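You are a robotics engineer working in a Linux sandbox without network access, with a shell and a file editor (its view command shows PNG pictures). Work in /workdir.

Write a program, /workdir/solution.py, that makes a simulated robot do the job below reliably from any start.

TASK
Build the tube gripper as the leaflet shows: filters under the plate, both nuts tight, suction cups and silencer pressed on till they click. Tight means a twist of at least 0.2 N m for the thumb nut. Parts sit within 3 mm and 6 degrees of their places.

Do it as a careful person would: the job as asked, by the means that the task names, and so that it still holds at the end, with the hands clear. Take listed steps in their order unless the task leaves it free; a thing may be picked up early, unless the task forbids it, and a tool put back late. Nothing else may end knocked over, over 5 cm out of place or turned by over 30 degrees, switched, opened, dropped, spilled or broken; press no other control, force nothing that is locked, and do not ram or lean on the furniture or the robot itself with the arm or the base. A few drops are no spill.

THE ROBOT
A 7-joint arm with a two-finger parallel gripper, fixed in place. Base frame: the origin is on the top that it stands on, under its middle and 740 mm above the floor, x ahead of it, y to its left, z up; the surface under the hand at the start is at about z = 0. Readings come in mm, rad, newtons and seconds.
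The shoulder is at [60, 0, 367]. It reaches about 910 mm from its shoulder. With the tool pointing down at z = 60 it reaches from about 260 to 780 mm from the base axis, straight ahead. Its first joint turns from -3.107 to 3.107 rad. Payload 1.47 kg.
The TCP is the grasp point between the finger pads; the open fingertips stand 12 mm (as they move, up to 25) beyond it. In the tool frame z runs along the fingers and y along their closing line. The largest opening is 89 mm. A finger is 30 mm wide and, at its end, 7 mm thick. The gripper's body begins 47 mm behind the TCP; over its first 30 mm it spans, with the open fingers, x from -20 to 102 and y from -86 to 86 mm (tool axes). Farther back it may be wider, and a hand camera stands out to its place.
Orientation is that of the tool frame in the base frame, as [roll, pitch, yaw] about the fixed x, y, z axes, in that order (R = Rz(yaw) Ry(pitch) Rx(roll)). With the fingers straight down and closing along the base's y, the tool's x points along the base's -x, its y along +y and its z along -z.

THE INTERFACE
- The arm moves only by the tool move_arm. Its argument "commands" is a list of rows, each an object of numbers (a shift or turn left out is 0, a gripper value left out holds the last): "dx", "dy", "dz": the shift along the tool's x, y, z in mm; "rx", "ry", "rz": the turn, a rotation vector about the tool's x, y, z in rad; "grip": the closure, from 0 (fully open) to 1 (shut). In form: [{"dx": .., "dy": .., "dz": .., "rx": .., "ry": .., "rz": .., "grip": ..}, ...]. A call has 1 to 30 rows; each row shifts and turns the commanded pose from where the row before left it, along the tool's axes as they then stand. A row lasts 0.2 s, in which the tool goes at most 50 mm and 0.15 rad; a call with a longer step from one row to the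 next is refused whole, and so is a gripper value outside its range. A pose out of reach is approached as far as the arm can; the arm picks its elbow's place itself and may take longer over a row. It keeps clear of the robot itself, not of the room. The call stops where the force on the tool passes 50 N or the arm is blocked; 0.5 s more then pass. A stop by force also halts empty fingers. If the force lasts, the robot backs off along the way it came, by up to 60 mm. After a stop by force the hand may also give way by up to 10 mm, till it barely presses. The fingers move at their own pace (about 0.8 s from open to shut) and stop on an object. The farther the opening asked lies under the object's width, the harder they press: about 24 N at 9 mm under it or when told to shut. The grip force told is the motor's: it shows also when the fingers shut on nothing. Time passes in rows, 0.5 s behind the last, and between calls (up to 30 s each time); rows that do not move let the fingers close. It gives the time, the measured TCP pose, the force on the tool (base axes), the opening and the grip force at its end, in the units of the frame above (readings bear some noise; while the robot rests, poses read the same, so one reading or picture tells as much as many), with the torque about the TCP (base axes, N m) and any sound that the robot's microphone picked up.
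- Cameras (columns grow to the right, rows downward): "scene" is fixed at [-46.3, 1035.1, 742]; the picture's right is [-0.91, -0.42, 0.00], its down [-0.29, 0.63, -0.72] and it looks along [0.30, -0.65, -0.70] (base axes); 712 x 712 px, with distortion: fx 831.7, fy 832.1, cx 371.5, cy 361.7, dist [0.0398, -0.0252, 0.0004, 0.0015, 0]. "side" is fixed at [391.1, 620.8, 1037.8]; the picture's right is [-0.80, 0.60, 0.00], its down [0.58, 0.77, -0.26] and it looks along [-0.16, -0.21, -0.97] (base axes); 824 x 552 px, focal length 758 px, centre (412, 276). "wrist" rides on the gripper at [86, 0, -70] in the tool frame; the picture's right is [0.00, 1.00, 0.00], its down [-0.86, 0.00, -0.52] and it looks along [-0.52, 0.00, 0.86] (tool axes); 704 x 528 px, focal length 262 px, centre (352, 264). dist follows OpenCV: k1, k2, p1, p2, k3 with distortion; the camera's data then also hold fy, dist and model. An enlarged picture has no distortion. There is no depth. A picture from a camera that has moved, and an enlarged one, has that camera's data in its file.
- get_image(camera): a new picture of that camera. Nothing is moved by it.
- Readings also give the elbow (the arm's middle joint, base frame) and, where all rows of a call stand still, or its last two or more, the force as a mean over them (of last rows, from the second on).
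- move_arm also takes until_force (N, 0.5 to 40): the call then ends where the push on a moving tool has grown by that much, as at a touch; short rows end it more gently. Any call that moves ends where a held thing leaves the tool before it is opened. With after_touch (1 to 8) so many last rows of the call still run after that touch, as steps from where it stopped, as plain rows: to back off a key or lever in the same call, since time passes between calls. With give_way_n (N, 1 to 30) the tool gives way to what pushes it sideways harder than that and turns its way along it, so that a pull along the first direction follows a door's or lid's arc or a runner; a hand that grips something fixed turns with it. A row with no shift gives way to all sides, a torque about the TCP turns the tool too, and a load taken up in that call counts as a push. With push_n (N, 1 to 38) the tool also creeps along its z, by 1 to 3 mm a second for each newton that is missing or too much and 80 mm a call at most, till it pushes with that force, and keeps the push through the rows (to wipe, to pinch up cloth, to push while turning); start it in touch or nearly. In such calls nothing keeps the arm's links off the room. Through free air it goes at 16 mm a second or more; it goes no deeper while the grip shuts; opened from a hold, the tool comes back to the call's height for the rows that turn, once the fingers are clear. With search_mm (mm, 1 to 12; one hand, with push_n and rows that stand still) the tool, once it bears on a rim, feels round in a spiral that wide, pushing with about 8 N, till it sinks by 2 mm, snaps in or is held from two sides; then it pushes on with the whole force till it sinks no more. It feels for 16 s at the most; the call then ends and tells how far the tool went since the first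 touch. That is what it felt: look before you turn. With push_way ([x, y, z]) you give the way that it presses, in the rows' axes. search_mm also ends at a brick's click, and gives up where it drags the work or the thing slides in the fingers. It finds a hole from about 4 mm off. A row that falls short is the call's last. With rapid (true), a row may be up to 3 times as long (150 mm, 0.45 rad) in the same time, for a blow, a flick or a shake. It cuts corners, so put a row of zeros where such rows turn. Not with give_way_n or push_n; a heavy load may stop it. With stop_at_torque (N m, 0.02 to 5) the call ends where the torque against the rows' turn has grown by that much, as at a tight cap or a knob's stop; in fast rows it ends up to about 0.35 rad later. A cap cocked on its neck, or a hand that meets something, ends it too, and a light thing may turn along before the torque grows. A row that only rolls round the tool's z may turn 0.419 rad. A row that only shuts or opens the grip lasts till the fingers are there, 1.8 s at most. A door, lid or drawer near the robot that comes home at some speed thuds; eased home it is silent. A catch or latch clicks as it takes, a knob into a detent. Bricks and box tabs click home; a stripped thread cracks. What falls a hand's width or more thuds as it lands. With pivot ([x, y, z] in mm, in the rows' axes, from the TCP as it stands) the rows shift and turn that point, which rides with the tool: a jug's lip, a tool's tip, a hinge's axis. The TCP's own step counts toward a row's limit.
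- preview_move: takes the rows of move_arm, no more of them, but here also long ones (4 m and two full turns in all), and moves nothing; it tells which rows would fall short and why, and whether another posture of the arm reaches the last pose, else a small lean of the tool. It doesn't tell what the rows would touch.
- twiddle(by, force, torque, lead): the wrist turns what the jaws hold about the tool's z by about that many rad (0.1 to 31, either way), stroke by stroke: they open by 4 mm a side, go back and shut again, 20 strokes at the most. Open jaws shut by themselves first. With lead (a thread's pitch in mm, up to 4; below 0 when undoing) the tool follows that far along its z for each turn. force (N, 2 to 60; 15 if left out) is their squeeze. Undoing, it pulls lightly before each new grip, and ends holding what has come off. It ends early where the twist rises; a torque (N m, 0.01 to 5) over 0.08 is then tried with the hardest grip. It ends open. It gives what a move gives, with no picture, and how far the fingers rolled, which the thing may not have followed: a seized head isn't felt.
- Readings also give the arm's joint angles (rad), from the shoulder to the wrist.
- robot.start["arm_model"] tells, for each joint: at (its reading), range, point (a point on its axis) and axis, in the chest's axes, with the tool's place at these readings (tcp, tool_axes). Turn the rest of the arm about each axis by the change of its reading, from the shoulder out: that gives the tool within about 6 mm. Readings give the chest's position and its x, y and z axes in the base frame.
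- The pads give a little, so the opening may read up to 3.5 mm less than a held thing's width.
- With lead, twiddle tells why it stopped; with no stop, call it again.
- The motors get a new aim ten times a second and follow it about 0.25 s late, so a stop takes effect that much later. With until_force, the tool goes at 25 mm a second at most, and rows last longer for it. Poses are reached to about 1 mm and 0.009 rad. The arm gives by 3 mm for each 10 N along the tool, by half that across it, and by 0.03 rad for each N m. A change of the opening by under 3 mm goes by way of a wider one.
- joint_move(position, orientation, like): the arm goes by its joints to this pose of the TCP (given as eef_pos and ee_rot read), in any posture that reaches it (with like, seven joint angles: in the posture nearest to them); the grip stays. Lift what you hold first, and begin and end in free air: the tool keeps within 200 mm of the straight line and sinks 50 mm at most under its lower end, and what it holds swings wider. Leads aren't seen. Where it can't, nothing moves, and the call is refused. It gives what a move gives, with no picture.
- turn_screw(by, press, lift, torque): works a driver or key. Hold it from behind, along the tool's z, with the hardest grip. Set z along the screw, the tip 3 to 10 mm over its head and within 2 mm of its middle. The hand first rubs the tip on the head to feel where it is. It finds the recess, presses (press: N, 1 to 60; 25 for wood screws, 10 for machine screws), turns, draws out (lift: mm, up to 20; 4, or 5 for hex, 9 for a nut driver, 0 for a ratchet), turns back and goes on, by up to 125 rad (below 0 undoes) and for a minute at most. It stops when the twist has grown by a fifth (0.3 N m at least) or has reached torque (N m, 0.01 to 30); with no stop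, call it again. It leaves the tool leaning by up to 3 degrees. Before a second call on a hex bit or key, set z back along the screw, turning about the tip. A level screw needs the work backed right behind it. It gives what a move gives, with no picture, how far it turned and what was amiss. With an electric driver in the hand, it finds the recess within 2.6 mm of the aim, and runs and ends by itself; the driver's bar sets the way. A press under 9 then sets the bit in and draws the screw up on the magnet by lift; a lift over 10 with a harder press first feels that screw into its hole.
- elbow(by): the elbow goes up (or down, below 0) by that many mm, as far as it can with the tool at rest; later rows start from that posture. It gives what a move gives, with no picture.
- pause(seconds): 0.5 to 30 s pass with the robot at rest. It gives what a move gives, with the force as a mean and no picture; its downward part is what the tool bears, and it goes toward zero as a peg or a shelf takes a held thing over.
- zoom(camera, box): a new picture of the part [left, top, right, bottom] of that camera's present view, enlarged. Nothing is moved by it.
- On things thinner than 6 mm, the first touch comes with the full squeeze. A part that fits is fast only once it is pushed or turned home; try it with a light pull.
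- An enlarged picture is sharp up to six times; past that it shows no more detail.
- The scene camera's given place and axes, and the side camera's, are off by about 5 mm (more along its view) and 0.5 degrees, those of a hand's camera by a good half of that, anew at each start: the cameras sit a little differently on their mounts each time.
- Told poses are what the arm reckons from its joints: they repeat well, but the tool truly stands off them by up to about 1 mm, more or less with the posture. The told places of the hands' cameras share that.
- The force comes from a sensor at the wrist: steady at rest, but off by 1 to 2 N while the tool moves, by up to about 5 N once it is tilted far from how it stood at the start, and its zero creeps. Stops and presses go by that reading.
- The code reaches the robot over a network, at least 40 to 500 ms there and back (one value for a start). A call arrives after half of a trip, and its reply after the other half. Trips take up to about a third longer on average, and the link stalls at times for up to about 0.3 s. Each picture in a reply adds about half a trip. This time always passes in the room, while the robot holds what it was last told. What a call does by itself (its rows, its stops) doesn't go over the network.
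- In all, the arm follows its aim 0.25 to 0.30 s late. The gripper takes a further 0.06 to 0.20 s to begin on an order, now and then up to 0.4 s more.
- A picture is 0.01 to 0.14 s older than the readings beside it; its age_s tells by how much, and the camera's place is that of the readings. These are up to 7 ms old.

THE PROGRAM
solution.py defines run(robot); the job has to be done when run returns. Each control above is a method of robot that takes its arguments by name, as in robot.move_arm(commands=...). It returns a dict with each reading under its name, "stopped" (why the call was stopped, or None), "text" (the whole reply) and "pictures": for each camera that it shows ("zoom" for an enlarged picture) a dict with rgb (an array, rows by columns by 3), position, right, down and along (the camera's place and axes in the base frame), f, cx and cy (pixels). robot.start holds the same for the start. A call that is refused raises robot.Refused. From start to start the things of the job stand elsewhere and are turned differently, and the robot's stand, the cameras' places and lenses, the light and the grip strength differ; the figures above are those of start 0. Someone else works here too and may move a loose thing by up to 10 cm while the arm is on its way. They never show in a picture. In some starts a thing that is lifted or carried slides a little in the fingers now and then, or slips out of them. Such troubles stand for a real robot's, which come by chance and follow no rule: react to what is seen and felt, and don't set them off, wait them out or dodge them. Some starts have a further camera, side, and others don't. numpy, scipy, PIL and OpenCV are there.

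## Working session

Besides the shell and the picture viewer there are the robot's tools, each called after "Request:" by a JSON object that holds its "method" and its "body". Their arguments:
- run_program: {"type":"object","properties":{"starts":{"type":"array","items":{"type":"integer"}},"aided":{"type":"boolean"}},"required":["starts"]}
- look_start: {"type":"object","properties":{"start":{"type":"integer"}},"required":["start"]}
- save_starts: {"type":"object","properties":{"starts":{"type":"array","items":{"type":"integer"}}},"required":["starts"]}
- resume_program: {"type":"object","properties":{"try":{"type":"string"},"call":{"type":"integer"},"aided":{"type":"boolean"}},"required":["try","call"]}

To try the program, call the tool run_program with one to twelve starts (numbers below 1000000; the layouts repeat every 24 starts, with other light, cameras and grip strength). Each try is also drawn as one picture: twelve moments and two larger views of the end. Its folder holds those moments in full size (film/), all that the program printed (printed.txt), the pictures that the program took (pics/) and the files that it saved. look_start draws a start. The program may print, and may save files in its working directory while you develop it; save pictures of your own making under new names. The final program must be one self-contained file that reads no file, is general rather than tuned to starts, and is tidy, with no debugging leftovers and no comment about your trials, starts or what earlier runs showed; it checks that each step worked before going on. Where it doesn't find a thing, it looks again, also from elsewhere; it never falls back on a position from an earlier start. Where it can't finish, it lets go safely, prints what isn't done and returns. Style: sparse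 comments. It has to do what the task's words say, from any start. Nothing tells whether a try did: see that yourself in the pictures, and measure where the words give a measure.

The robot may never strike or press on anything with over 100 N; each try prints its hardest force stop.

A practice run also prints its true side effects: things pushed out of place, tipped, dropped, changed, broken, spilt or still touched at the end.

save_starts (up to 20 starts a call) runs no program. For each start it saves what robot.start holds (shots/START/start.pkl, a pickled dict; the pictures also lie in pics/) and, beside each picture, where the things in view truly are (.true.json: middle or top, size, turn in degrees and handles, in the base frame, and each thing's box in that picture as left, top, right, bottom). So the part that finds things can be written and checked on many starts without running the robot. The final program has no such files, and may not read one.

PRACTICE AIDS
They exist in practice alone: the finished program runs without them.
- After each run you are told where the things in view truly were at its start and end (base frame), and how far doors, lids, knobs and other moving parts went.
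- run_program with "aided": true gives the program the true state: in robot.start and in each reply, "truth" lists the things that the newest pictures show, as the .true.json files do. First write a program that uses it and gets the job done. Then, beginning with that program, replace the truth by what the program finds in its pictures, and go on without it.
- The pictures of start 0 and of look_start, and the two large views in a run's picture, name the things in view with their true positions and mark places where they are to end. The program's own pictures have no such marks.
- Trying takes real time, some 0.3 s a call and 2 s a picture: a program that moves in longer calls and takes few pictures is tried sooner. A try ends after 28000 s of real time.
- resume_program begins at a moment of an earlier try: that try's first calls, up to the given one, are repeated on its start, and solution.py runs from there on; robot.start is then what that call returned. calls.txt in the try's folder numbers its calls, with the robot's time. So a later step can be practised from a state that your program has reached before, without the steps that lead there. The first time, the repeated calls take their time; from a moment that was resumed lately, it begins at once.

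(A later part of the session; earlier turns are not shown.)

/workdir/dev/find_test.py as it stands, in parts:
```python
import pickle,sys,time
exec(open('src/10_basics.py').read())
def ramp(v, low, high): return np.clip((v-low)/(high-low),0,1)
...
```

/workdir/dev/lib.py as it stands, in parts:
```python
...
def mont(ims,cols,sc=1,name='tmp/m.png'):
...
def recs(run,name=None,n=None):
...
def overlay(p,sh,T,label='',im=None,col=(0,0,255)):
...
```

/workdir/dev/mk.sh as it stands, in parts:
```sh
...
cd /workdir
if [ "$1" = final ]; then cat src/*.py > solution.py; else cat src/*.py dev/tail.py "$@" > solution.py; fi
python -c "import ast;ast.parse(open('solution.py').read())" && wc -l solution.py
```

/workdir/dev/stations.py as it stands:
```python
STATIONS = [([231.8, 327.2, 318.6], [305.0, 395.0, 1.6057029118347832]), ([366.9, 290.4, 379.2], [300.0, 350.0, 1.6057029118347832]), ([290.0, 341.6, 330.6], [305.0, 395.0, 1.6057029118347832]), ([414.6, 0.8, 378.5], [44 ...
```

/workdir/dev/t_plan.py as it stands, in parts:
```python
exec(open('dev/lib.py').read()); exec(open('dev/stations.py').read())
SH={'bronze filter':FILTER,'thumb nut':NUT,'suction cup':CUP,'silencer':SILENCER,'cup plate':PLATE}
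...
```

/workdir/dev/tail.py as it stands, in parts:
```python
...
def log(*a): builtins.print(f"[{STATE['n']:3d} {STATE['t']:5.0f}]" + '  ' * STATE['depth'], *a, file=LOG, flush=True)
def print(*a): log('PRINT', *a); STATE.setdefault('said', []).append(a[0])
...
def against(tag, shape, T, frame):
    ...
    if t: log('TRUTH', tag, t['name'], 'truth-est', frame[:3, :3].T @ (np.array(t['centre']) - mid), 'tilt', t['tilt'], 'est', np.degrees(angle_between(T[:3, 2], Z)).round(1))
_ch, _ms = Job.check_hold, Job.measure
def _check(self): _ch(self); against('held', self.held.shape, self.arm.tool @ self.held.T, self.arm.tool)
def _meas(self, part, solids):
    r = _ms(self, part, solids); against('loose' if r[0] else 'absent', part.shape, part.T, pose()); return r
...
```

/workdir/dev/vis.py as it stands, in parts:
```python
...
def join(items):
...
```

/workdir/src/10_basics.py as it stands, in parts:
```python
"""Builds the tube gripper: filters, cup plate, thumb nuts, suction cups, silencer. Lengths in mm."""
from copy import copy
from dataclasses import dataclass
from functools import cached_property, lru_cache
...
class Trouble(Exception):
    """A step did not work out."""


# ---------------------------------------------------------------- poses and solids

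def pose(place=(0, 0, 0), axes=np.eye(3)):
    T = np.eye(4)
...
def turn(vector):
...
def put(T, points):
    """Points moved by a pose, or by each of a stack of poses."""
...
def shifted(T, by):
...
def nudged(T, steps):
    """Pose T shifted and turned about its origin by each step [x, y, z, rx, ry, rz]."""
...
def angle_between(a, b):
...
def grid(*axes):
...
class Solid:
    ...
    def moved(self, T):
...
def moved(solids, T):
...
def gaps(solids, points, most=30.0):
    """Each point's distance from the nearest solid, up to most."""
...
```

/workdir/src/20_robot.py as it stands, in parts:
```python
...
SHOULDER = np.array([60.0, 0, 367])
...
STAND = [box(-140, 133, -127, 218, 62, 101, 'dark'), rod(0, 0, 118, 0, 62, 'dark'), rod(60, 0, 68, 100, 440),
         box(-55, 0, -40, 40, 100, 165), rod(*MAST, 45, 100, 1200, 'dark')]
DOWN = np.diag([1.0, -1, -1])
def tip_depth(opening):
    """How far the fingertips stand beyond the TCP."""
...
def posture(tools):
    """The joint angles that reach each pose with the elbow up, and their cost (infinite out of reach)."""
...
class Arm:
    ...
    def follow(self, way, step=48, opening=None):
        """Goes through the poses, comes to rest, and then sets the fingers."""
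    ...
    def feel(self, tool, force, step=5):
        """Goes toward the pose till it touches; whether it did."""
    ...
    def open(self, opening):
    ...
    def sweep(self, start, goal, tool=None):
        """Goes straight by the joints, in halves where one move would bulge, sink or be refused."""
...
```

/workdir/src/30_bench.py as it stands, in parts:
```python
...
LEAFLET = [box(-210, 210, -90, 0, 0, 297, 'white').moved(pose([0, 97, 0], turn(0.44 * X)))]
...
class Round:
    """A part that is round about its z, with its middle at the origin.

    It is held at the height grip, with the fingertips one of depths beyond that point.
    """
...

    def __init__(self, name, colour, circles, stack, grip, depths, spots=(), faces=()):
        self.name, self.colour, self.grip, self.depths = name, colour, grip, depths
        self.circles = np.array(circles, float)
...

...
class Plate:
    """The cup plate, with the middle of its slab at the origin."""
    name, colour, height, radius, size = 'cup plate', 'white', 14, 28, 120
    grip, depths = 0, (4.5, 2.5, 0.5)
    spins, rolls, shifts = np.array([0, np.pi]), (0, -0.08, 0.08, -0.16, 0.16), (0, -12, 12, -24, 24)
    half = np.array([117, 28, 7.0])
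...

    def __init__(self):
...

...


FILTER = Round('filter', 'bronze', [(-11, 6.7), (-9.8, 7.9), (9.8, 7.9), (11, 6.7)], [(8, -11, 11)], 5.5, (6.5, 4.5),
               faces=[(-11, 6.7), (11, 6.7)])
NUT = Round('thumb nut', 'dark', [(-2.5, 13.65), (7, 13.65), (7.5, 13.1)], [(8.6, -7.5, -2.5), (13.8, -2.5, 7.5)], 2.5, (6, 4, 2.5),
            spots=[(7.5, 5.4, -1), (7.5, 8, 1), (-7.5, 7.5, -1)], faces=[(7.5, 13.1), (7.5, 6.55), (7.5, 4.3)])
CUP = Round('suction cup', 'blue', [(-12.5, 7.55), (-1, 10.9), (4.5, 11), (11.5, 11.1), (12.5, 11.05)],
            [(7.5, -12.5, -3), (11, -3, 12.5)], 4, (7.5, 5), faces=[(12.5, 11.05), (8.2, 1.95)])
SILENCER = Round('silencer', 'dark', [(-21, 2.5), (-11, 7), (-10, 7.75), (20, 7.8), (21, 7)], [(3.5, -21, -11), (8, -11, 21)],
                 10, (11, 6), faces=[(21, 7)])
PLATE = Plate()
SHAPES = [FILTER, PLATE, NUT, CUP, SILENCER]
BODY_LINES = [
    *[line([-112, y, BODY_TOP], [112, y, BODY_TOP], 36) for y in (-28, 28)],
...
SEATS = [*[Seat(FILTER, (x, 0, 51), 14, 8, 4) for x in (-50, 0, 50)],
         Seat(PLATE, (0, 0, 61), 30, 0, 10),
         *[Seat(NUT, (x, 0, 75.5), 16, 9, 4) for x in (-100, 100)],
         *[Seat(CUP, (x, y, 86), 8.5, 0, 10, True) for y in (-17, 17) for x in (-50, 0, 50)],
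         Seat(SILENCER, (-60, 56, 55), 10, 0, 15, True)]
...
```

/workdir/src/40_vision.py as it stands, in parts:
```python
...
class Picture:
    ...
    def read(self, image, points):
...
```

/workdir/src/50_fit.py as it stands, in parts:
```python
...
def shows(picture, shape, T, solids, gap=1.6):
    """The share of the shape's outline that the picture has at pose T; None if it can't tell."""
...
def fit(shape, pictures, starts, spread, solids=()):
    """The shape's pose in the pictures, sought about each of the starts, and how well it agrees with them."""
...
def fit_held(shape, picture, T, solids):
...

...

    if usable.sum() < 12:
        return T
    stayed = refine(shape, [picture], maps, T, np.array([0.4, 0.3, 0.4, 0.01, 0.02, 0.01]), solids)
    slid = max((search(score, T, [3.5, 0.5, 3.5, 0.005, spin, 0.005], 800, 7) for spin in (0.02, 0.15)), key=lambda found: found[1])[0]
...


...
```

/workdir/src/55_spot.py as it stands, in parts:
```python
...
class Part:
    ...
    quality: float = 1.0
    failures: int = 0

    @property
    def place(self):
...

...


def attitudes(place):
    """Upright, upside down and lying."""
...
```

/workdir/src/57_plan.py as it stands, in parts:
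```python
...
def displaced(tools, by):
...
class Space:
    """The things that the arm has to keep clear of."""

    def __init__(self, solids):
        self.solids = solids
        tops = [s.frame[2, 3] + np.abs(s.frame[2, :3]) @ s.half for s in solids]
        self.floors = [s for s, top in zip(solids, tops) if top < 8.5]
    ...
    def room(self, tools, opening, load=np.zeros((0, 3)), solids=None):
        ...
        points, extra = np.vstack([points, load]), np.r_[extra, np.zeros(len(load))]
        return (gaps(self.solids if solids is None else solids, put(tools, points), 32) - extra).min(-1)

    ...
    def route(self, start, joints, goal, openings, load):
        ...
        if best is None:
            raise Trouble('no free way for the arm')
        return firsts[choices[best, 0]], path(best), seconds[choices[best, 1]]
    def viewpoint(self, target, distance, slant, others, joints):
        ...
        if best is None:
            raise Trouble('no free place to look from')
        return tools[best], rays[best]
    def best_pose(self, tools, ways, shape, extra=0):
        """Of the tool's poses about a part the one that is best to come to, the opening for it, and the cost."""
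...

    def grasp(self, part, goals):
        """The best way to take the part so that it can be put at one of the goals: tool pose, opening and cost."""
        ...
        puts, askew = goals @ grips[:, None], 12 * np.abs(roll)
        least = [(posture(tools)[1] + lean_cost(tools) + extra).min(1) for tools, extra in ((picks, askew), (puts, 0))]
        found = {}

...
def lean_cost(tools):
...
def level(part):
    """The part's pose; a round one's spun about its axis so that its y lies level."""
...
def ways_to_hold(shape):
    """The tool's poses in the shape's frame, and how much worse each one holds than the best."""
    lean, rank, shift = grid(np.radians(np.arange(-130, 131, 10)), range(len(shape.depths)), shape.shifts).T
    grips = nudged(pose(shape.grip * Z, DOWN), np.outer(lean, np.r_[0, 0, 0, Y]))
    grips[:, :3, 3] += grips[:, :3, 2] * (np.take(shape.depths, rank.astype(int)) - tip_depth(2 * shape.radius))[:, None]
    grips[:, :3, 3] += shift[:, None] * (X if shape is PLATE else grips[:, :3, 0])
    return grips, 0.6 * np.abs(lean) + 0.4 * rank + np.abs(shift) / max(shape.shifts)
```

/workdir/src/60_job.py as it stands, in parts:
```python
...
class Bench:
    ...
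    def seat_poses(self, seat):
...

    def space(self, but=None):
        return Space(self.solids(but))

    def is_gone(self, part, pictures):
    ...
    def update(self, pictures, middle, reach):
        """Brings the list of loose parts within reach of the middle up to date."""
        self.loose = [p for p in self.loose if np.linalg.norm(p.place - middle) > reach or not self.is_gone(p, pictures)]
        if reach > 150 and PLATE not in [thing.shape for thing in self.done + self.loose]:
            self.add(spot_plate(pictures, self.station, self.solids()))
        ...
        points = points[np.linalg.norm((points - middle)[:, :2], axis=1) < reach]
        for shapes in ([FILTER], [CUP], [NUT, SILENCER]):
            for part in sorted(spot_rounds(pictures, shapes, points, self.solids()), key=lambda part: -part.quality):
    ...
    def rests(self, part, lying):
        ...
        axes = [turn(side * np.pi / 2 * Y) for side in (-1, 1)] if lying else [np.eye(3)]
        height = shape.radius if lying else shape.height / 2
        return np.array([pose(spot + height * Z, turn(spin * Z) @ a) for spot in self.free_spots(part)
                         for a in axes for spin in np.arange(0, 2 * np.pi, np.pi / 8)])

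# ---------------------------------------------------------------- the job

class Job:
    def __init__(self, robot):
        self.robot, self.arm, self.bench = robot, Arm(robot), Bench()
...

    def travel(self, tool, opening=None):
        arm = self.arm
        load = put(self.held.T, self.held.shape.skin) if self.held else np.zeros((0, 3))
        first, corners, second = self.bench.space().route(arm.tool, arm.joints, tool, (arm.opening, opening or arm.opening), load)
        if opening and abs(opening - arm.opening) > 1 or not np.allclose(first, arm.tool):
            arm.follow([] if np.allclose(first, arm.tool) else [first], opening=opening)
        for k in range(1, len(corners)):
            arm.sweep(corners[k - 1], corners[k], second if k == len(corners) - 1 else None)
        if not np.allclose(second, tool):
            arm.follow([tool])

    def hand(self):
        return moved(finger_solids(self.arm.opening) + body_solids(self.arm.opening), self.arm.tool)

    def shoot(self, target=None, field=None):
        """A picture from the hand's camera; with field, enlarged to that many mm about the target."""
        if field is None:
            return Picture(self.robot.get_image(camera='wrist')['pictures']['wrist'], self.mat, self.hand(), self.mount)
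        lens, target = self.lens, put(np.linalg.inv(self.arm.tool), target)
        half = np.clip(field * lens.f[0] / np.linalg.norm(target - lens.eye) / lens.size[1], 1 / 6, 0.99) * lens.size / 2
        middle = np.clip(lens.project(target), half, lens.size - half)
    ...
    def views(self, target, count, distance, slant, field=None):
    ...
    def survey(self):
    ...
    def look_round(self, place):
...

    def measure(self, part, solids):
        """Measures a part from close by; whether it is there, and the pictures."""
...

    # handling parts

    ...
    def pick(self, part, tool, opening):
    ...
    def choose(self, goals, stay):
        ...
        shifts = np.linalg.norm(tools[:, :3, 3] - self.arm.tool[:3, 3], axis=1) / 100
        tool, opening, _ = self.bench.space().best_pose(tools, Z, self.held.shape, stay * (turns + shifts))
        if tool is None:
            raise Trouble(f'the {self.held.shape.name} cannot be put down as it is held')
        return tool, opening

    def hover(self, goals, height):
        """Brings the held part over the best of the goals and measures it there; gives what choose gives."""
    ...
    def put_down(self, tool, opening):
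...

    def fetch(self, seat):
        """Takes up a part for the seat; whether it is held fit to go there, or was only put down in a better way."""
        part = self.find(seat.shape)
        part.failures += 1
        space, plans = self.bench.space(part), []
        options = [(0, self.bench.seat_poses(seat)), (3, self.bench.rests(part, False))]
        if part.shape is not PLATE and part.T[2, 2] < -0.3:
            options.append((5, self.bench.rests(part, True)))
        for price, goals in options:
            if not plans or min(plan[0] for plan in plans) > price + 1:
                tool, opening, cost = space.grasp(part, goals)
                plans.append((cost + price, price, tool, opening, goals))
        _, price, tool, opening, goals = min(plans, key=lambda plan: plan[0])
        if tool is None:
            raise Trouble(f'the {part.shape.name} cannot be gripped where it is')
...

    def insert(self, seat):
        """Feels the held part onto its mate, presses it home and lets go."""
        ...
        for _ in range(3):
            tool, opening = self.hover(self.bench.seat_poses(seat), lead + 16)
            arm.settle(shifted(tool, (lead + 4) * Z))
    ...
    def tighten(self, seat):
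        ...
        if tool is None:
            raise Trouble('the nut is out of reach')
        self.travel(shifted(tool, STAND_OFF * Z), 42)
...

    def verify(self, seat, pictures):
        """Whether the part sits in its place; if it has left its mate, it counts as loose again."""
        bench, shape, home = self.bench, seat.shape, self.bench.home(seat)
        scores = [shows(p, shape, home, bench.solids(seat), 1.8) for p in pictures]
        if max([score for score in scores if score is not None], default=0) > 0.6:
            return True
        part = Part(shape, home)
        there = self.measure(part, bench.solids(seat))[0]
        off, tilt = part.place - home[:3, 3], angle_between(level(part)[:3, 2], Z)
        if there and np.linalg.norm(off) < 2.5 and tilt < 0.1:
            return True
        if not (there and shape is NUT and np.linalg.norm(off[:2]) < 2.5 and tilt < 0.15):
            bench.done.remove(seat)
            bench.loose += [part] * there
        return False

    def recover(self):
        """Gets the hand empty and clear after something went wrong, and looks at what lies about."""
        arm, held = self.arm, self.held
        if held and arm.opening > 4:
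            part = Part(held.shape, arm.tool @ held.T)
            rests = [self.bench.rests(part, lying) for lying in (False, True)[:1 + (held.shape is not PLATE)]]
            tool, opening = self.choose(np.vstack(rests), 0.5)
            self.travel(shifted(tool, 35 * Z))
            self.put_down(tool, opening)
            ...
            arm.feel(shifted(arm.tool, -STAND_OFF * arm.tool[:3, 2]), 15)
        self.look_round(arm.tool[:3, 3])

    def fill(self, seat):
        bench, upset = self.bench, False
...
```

```bash
cd /workdir && grep -h "= shows" runs/025_start27/log.txt | grep "pic157\|pic64\|pic53\|pic16[0-2]" | cut -c1-150; grep -h "= shows" runs/025_start35/log.txt | grep "pic37" | cut -c1-150; cat runs/025_*/log.txt | grep "= shows" | grep "1.80)" | awk '{k=$0; sub(/.*pic[0-9]*, /,"",k); sub(/,.*/,"",k); a[k]=a[k]" "$NF} END{for(k in a) print k, a[k]}'; cat runs/025_*/log.txt | grep "= shows" | grep "2.20)" | awk '{k=$0; sub(/.*pic[0-9]*, /,"",k); sub(/,.*/,"",k); a[k]=a[k]" "$NF} END{for(k in a) print k, a[k]}' | sed 's/ 1.00//g'
cat > dev/v_shows.py <<'EOF'
exec(open('dev/lib.py').read())
ims=[]
for a in sys.argv[2:]:
    s,n=a.split(':'); run=glob.glob(f'runs/{sys.argv[1]}_start{s}')[0]
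    for k,nm,args,r in recs(run,'shows',int(n)):
        p,sh,T=args[:3]; ims.append(overlay(p,sh,T,f'{a} {r if r is None else round(r,2)}',col=(0,255,0)))
mont(ims,3,0.55)
EOF
python dev/v_shows.py 025 27:64 35:37 27:157 27:162 34:102
```

```text
[ 53   103]     = shows (pic53, filter, [393.  -38.7  51. ]/0.0, list63, 1.80) -> 1.00 
[ 64   119]     = shows (pic64, filter, [ 532.4 -127.3   10.8]/0.0, list63, 2.20) -> 1.00 
[157   268]     = shows (pic157, filter, [463.4  32.3  51. ]/0.0, list67, 1.80) -> None 
[162   276]     = shows (pic160, filter, [466.1  29.8  52.3]/36.3, list67) -> 1.00 
[162   276]     = shows (pic162, filter, [466.1  29.8  52.3]/36.3, list67) -> 1.00 
[ 37    74]     = shows (pic37, filter, [250.  234.3  10.3]/179.2, list65, 2.20) -> 1.00 
cup plate  0.90 0.90 0.92 0.96 0.92 0.90 0.90 0.97 0.98
suction cup  1.00 1.00 1.00 1.00 1.00 1.00 0.97 0.95 0.97 1.00 0.94 1.00 0.92 0.95 1.00 0.98 1.00 0.97 1.00 1.00 0.93 1.00 1.00 1.00 1.00 1.00 1.00 0.98 1.00 1.00 1.00 0.95 1.00 1.00 1.00 1.00 0.99 1.00 0.96 1.00 0.99 1.00 0.91 0.97 0.97
thumb nut  0.98 0.99 0.93 0.99 0.92 1.00 0.98 1.00 1.00 1.00 1.00 1.00 0.99 1.00 0.99 1.00 1.00 0.97
filter  1.00 1.00 1.00 1.00 1.00 1.00 1.00 1.00 1.00 1.00 1.00 0.58 None 1.00 1.00 1.00 1.00 1.00 1.00 1.00 1.00 1.00 1.00 1.00 1.00 1.00 1.00 1.00 1.00 1.00 1.00 1.00 1.00 0.58 1.00 1.00 1.00
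cup plate  0.00 0.98 0.97 0.98
suction cup  0.95 0.00
thumb nut  0.95 0.95 0.91 0.98 0.98 0.91 0.98 0.94 0.85 0.97 0.90 0.95 0.99 0.98 0.00 0.95 0.98 0.98 0.80 0.97
silencer  0.99 0.95 0.75 0.98
filter 
```

View /workdir/tmp/m.png

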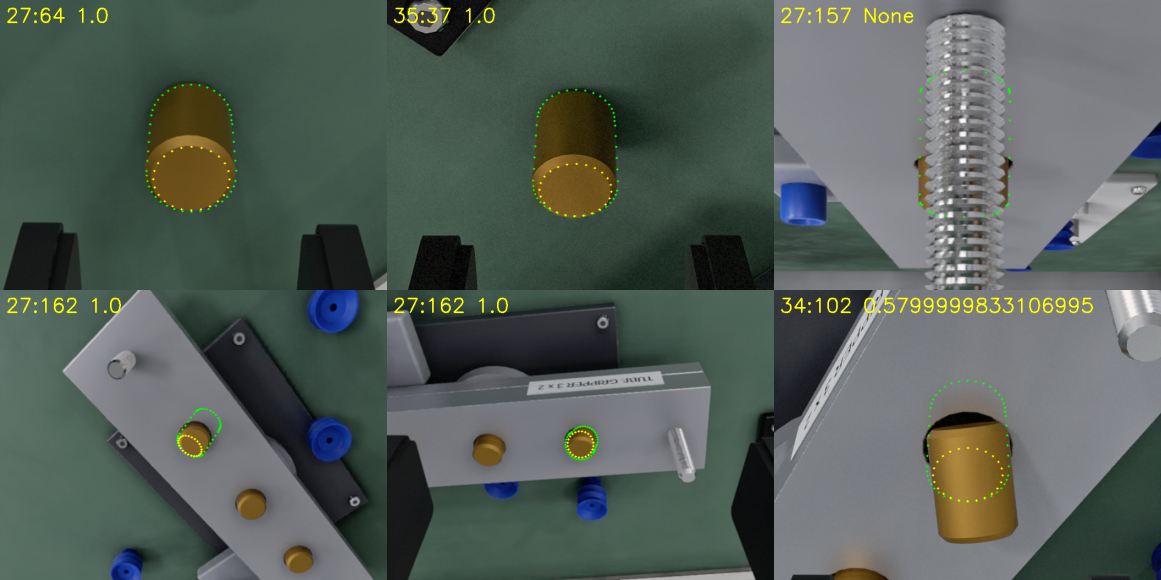

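```bash
cd /workdir && python - <<'EOF'
def sub(f, a, b):
    s=open(f).read(); assert s.count(a)==1, (f,a); open(f,'w').write(s.replace(a,b))
def between(f, a, b, new):
    s=open(f).read(); i=s.index(a); j=s.index(b,i) if b else len(s); open(f,'w').write(s[:i]+new+s[j:])
sub('src/10_basics.py','''    """A step did not work out."""
''','''    """A step did not work out."""


class Blocked(Trouble):
    """A step cannot be planned."""
''')
B='src/30_bench.py'
sub(B,"It is held at the height grip, with the fingertips one of depths beyond that point.","Each of its grips, best first, is a height on its axis and how far the fingertips reach beyond that point.")
sub(B,"stack, grip, depths, spots=(), faces=()):\n        self.name, self.colour, self.grip, self.depths = name, colour, grip, depths","stack, grips, faces, spots=()):\n        self.name, self.colour, self.grips = name, colour, grips")
sub(B,"    grip, depths = 0, (4.5, 2.5, 0.5)\n","    grips = [(0, 4.5), (0, 2.5), (0, 0.5)]\n")
between(B,"FILTER = Round(","PLATE = Plate()",'''FILTER = Round('filter', 'bronze', [(-11, 6.7), (-9.8, 7.9), (9.8, 7.9), (11, 6.7)], [(8, -11, 11)],
               grips=[(5.5, 6.5), (5.5, 4.5), (5.5, 2), (8, 1.5)], faces=[(-11, 6.7), (11, 6.7)])
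NUT = Round('thumb nut', 'dark', [(-2.5, 13.65), (7, 13.65), (7.5, 13.1)], [(8.6, -7.5, -2.5), (13.8, -2.5, 7.5)],
            grips=[(2.5, 6), (2.5, 4), (2.5, 2.5), (2.5, 0.5)], faces=[(7.5, 13.1), (7.5, 6.55), (7.5, 4.3)],
            spots=[(7.5, 5.4, -1), (7.5, 8, 1), (-7.5, 7.5, -1)])
CUP = Round('suction cup', 'blue', [(-12.5, 7.55), (-1, 10.9), (4.5, 11), (11.5, 11.1), (12.5, 11.05)],
            [(7.5, -12.5, -3), (11, -3, 12.5)],
            grips=[(4, 7.5), (4, 5), (4, 2.5), (6.5, 2), (0, 3)], faces=[(12.5, 11.05), (8.2, 1.95)])
SILENCER = Round('silencer', 'dark', [(-21, 2.5), (-11, 7), (-10, 7.75), (20, 7.8), (21, 7)], [(3.5, -21, -11), (8, -11, 21)],
                 grips=[(10, 11), (10, 6), (3, 5), (3, 2.5)], faces=[(21, 7)])
''')
P='src/57_plan.py'
sub(P,'''    """The things that the arm has to keep clear of."""

    def __init__(self, solids):
        self.solids = solids
''','''    """The things that the arm has to keep clear of; with give, the hand may come that much too near."""

    def __init__(self, solids, give=0):
        self.solids, self.give = solids, give
''')
sub(P,"put(tools, points), 32) - extra).min(-1)","put(tools, points), 32) - extra).min(-1) + self.give")
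sub(P,"raise Trouble('no free way","raise Blocked('no free way")
sub(P,"raise Trouble('no free place","raise Blocked('no free place")
sub(P,"""        least = [(posture(tools)[1] + lean_cost(tools) + extra).min(1) for tools, extra in ((picks, askew), (puts, 0))]
""","""        least = [self.least_cost(tools, 2 * part.shape.radius, extra) for tools, extra in ((picks, askew), (puts, 0))]
""")
sub(P,"""    def grasp(self, part, goals):""",'''    def least_cost(self, tools, width, extra):
        """For each row of poses a quick lower bound on what best_pose finds."""
        tips = grid([-16, 16], [-width / 2 - 7, width / 2 + 7], [tip_depth(width)])
        cost = np.where(put(tools, tips)[..., 2].min(-1) + self.give > 1, lean_cost(tools) + extra, np.inf)
        cost[np.isfinite(cost)] += posture(tools[np.isfinite(cost)])[1]
        return cost.min(1)

    def grasp(self, part, goals):''')
between(P,"    lean, rank, shift = grid(np.radians","    grips[:, :3, 3] += shift",'''    lean, rank, shift = grid(np.radians(np.arange(-160, 161, 10)), range(len(shape.grips)), shape.shifts).T
    height, depth = np.array(shape.grips)[rank.astype(int)].T
    grips = displaced(nudged(pose(axes=DOWN), np.outer(lean, np.r_[0, 0, 0, Y])), np.outer(height, Z))
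    grips[:, :3, 3] += grips[:, :3, 2] * (depth - tip_depth(2 * shape.radius))[:, None]
''')
sub(P,"0.6 * np.abs(lean) + 0.4 * rank + np.abs(shift)","0.6 * np.abs(lean) + 0.4 * rank * (1 + rank / 4) + np.abs(shift)")
sub('src/55_spot.py',"    failures: int = 0\n","    failures: int = 0\n    measured: bool = False\n")

J='src/60_job.py'
sub(J,'''    def space(self, but=None):
        return Space(self.solids(but))
''','''    def space(self, but=None, give=0):
        return Space(self.solids(but), give)

    def wanted(self, colour):
        """The shapes of that colour that are not all mounted yet."""
        return [shape for shape in SHAPES if shape.colour == colour and any(s.shape is shape and s not in self.done for s in SEATS)]
''')
sub(J,"        for shapes in ([FILTER], [CUP], [NUT, SILENCER]):","        for shapes in filter(None, map(self.wanted, ('bronze', 'blue', 'dark'))):")
sub(J,"""        self.loose = [p for p in self.loose if np.linalg.norm(p.place - middle) > reach or not self.is_gone(p, pictures)]
""","""        self.loose = [p for p in self.loose if self.wanted(p.shape.colour)
                      and (np.linalg.norm(p.place - middle) > reach or not self.is_gone(p, pictures))]
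""")
sub(J,"        height = shape.radius if lying else shape.height / 2\n","        height = shape.radius + 3 if lying else shape.height / 2\n")
between(J,"    def travel(self","    def hand(self)",'''    def travel(self, tool, opening=None):
        arm = self.arm
        load = put(self.held.T, self.held.shape.skin) if self.held else np.zeros((0, 3))

        def route(give):
            return self.bench.space(give=give).route(arm.tool, arm.joints, tool, (arm.opening, opening or arm.opening), load)

        try:
            first, corners, second = route(0)
        except Blocked:
            arm.feel(shifted(arm.tool, np.clip(250 - arm.tool[2, 3], 1, 60) * Z), 6)
            first, corners, second = route(8)
        if opening and abs(opening - arm.opening) > 1 or not np.allclose(first, arm.tool):
            arm.follow([] if np.allclose(first, arm.tool) else [first], opening=opening)
        for k in range(1, len(corners)):
            arm.sweep(corners[k - 1], corners[k], second if k == len(corners) - 1 else None)
        if not np.allclose(second, tool):
            arm.follow([tool])

''')
between(J,"    def measure(self","    # handling parts",'''    def close_views(self, part):
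        return self.views(part.place, 2, *((280, 0.5, 320) if part.shape is PLATE else (220, 0.68, 160)))

    def measure(self, part, pictures, shapes, solids):
        """Fits the part, which has one of the shapes, to close views; whether it is there."""
        big = part.shape is PLATE
        starts, spread = ([part.T], [7, 7, 7, 0.12, 0.12, 0.06]) if big else (attitudes(part.place), [5, 5, 4, 0.35, 0.35, 0.35])
        shape, T, quality = max(((shape, *fit(shape, pictures, starts, spread, solids)) for shape in shapes), key=lambda f: f[2])
        scores = [shows(p, shape, T, solids) for p in pictures]
        if quality < 0.3 or any(score is not None and score < 0.55 for score in scores):
            return False
        part.shape, part.quality, part.measured = shape, 1, True
        part.T = pose(T[:3, 3]) if not big and T[2, 2] > np.cos(0.07) else T
        return True

    def inspect(self, part):
        """Measures a loose part and notes its neighbours; whether it is there."""
        bench = self.bench
        pictures = self.close_views(part)
        bench.loose = [p for p in bench.loose if p.measured or gaps(part.solids, p.place[None])[0] > 8 or p is part]
        there = self.measure(part, pictures, bench.wanted(part.shape.colour), bench.solids(part))
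        bench.loose = [p for p in bench.loose if p is not part and not (there and gaps(part.solids, p.place[None])[0] < 4)]
        bench.loose += [part] * there
        bench.update(pictures, part.place, 85)
        return there

    def find(self, shape):
        """A loose part of that shape, freshly measured."""
        surveys, tried = 0, []
        while surveys < 3 and len(tried) < 15:
            likely = [p for p in self.bench.loose if p not in tried
                      and (p.shape is shape or p.shape.colour == shape.colour and not p.measured)]
            if not likely:
                surveys += 1
                self.survey()
                continue
            part = min(likely, key=lambda p: (p.shape is not shape, p.failures, -p.quality))
            tried.append(part)
            with suppress(Blocked):
                if not self.inspect(part):
                    if part.quality > 0.6:
                        self.look_round(part.place)
                elif part.shape is shape:
                    return part
        raise Trouble(f'no {shape.name} was found')

''')
sub('src/10_basics.py',"from copy import copy\n","from contextlib import suppress\nfrom copy import copy\n")
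sub(J,"""        tool, opening, _ = self.bench.space().best_pose(tools, Z, self.held.shape, stay * (turns + shifts))
        if tool is None:
            raise Trouble(f'the {self.held.shape.name} cannot be put down as it is held')
        return tool, opening
""","""        for give in (0, 3, 12):
            tool, opening, _ = self.bench.space(give=give).best_pose(tools, Z, self.held.shape, stay * (turns + shifts))
            if tool is not None:
                return tool, opening
        raise Blocked(f'the {self.held.shape.name} cannot be put down as it is held')
""")
between(J,"    def fetch(self","    def insert(self",'''    def fetch(self, seat):
        """Takes up a part for the seat; whether it is held fit to go there, or was only put down in a better way."""
        part = self.find(seat.shape)
        part.failures += 1
        plan = self.bench.plan(part, seat)
        if plan is None:
            raise Blocked(f'the {part.shape.name} cannot be gripped where it is')
        tool, opening, rests = plan
        self.pick(part, tool, opening)
        if rests is not None:
            self.put_down(*self.hover(rests, 35))
        return rests is None

''')
sub(J,'''

# ---------------------------------------------------------------- the job
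''','''
    def plan(self, part, seat):
        """The tool's pose and opening to take the part, and where to put it first if it can't go straight to the seat."""
        options = [(0, None), (3, self.rests(part, False))]
        if part.shape is not PLATE and level(part)[2, 2] < -0.3:
            options.append((5, self.rests(part, True)))
        for give in (0, 2.5)[:1 + (part.failures > 1)]:
            space, best, least = self.space(part, give), None, np.inf
            for price, rests in options:
                if least > price + 1:
                    tool, opening, cost = space.grasp(part, self.seat_poses(seat) if rests is None else rests)
                    if cost + price < least:
                        best, least = (tool, opening, rests), cost + price
            if best:
                return best


# ---------------------------------------------------------------- the job
''')
sub(J,"self.hover(self.bench.seat_poses(seat), lead + 16)","self.hover(self.bench.seat_poses(seat), max(lead + 16, 60 * (seat.shape is SILENCER)))")
between(J,"    def verify(self","    def recover(self",'''    def verify(self, seat, pictures):
        """Whether the part sits in its place; if it has left its mate, it counts as loose again."""
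        bench, shape, home = self.bench, seat.shape, self.bench.home(seat)
        part, solids = Part(shape, home), bench.solids(seat)

        def is_shown(pictures):
            scores = [shows(p, shape, home, solids, 1.8) for p in pictures]
            return min([score for score in scores if score is not None], default=0) > 0.8

        if is_shown(pictures):
            return True
        pictures = self.close_views(part)
        if is_shown(pictures):
            return True
        there = self.measure(part, pictures, [shape], solids)
        off, tilt = part.place - home[:3, 3], angle_between(level(part)[:3, 2], Z)
        if there and np.linalg.norm(off) < 2.5 and tilt < 0.1:
            return True
        if not (there and shape is NUT and np.linalg.norm(off[:2]) < 2.5 and tilt < 0.15):
            bench.done.remove(seat)
            bench.loose += [part] * there
        return False

''')
sub(J,"""            raise Trouble('the nut is out of reach')""","""            raise Blocked('the nut is out of reach')""")
sub(J,"""        self.look_round(arm.tool[:3, 3])

    def fill""","""        with suppress(Blocked):
            self.look_round(arm.tool[:3, 3])

    def fill""")
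T='dev/tail.py'
between(T,"def _meas(self","Job.check_hold, Job.measure","""def _meas(self, part, *a):
    r = _ms(self, part, *a); against('loose' if r else 'absent', part.shape, part.T, pose()); return r
""")
sub('src/50_fit.py',"    if usable.sum() < 12:\n","    if usable.sum() < 12:\n        log('held scores none')\n")
EOF
cat > dev/t_odd.py <<'EOF'
exec(open('dev/lib.py').read()); exec(open('dev/stations.py').read())
rng=np.random.default_rng(int(sys.argv[1]))
for sh,att,h in ((FILTER,90,8),(CUP,90,11),(CUP,180,12.5),(SILENCER,90,8),(SILENCER,180,21),(NUT,180,7.5),(NUT,90,13.8),(NUT,33,10.5)):
    out=[]
    for k in range(6):
        x,y,yaw=STATIONS[rng.integers(24)][1]; b=Bench(); b.station=pose([x,y,0],turn(yaw*Z)); b.backdrop=STAND+moved(LEAFLET,b.station@pose([0,-320,0]))
        seat=[s for s in SEATS if s.shape is sh][-1]; b.done=SEATS[:SEATS.index(seat)]
        while 1:
            p=put(b.station,[rng.uniform(-350,350),rng.uniform(-150,200),h]); r=np.linalg.norm((p-SHOULDER)[:2])
            if gaps([s for s in b.solids() if s.frame[2,3]>0],p[None],60)[0]>35 and 250<r<720: break
        part=Part(sh,pose(p,turn(rng.uniform(0,7)*Z)@turn(np.radians(att)*X)),failures=1); b.loose=[part]
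        t=time.time(); plan=b.plan(part,seat); t=time.time()-t
        if plan is None: out.append(f'NONE r{r:.0f} {t:.0f}s'); continue
        tool,op,rests=plan; inh=np.linalg.inv(tool)@part.T
        out.append(f"{'seat' if rests is None else 'up' if rests[0,2,2]>.5 else 'lie'} l{np.degrees(angle_between(tool[:3,2],-Z)):.0f} x{inh[0,3]:.0f} z{inh[2,3]:.0f} {t:.0f}s")
    print(sh.name,att,' | '.join(out),flush=True)
EOF
dev/mk.sh; timeout 550 python dev/t_odd.py 1
```

```text
1610 solution.py
filter 90 NONE r465 0s | NONE r286 0s | NONE r542 0s | NONE r478 0s | NONE r630 0s | NONE r665 0s
suction cup 90 seat l33 x-3 z26 1s | seat l30 x2 z24 0s | seat l30 x2 z24 1s | seat l33 x-3 z26 0s | seat l30 x6 z26 1s | up l30 x-6 z26 1s
suction cup 180 NONE r436 0s | NONE r577 0s | NONE r592 0s | NONE r653 0s | NONE r635 0s | NONE r695 0s
silencer 90 NONE r368 0s | seat l40 x-7 z24 1s | up l30 x6 z24 0s | NONE r354 0s | up l30 x6 z24 0s | NONE r427 0s
silencer 180 lie l30 x-10 z17 0s | lie l30 x-10 z17 0s | lie l30 x-10 z17 0s | lie l30 x-11 z17 0s | lie l30 x-10 z17 0s | lie l30 x-11 z17 0s
thumb nut 180 NONE r352 0s | NONE r415 0s | NONE r626 0s | NONE r442 0s | NONE r604 0s | NONE r454 0s
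thumb nut 90 NONE r412 0s | NONE r475 0s | NONE r498 0s | seat l30 x-2 z22 2s | seat l30 x2 z22 1s | seat l30 x-2 z22 1s
thumb nut 33 seat l8 x1 z21 0s | seat l13 x-1 z21 0s | seat l13 x-1 z21 0s | seat l13 x-1 z21 0s | seat l3 x1 z21 0s | seat l8 x1 z21 0s
```

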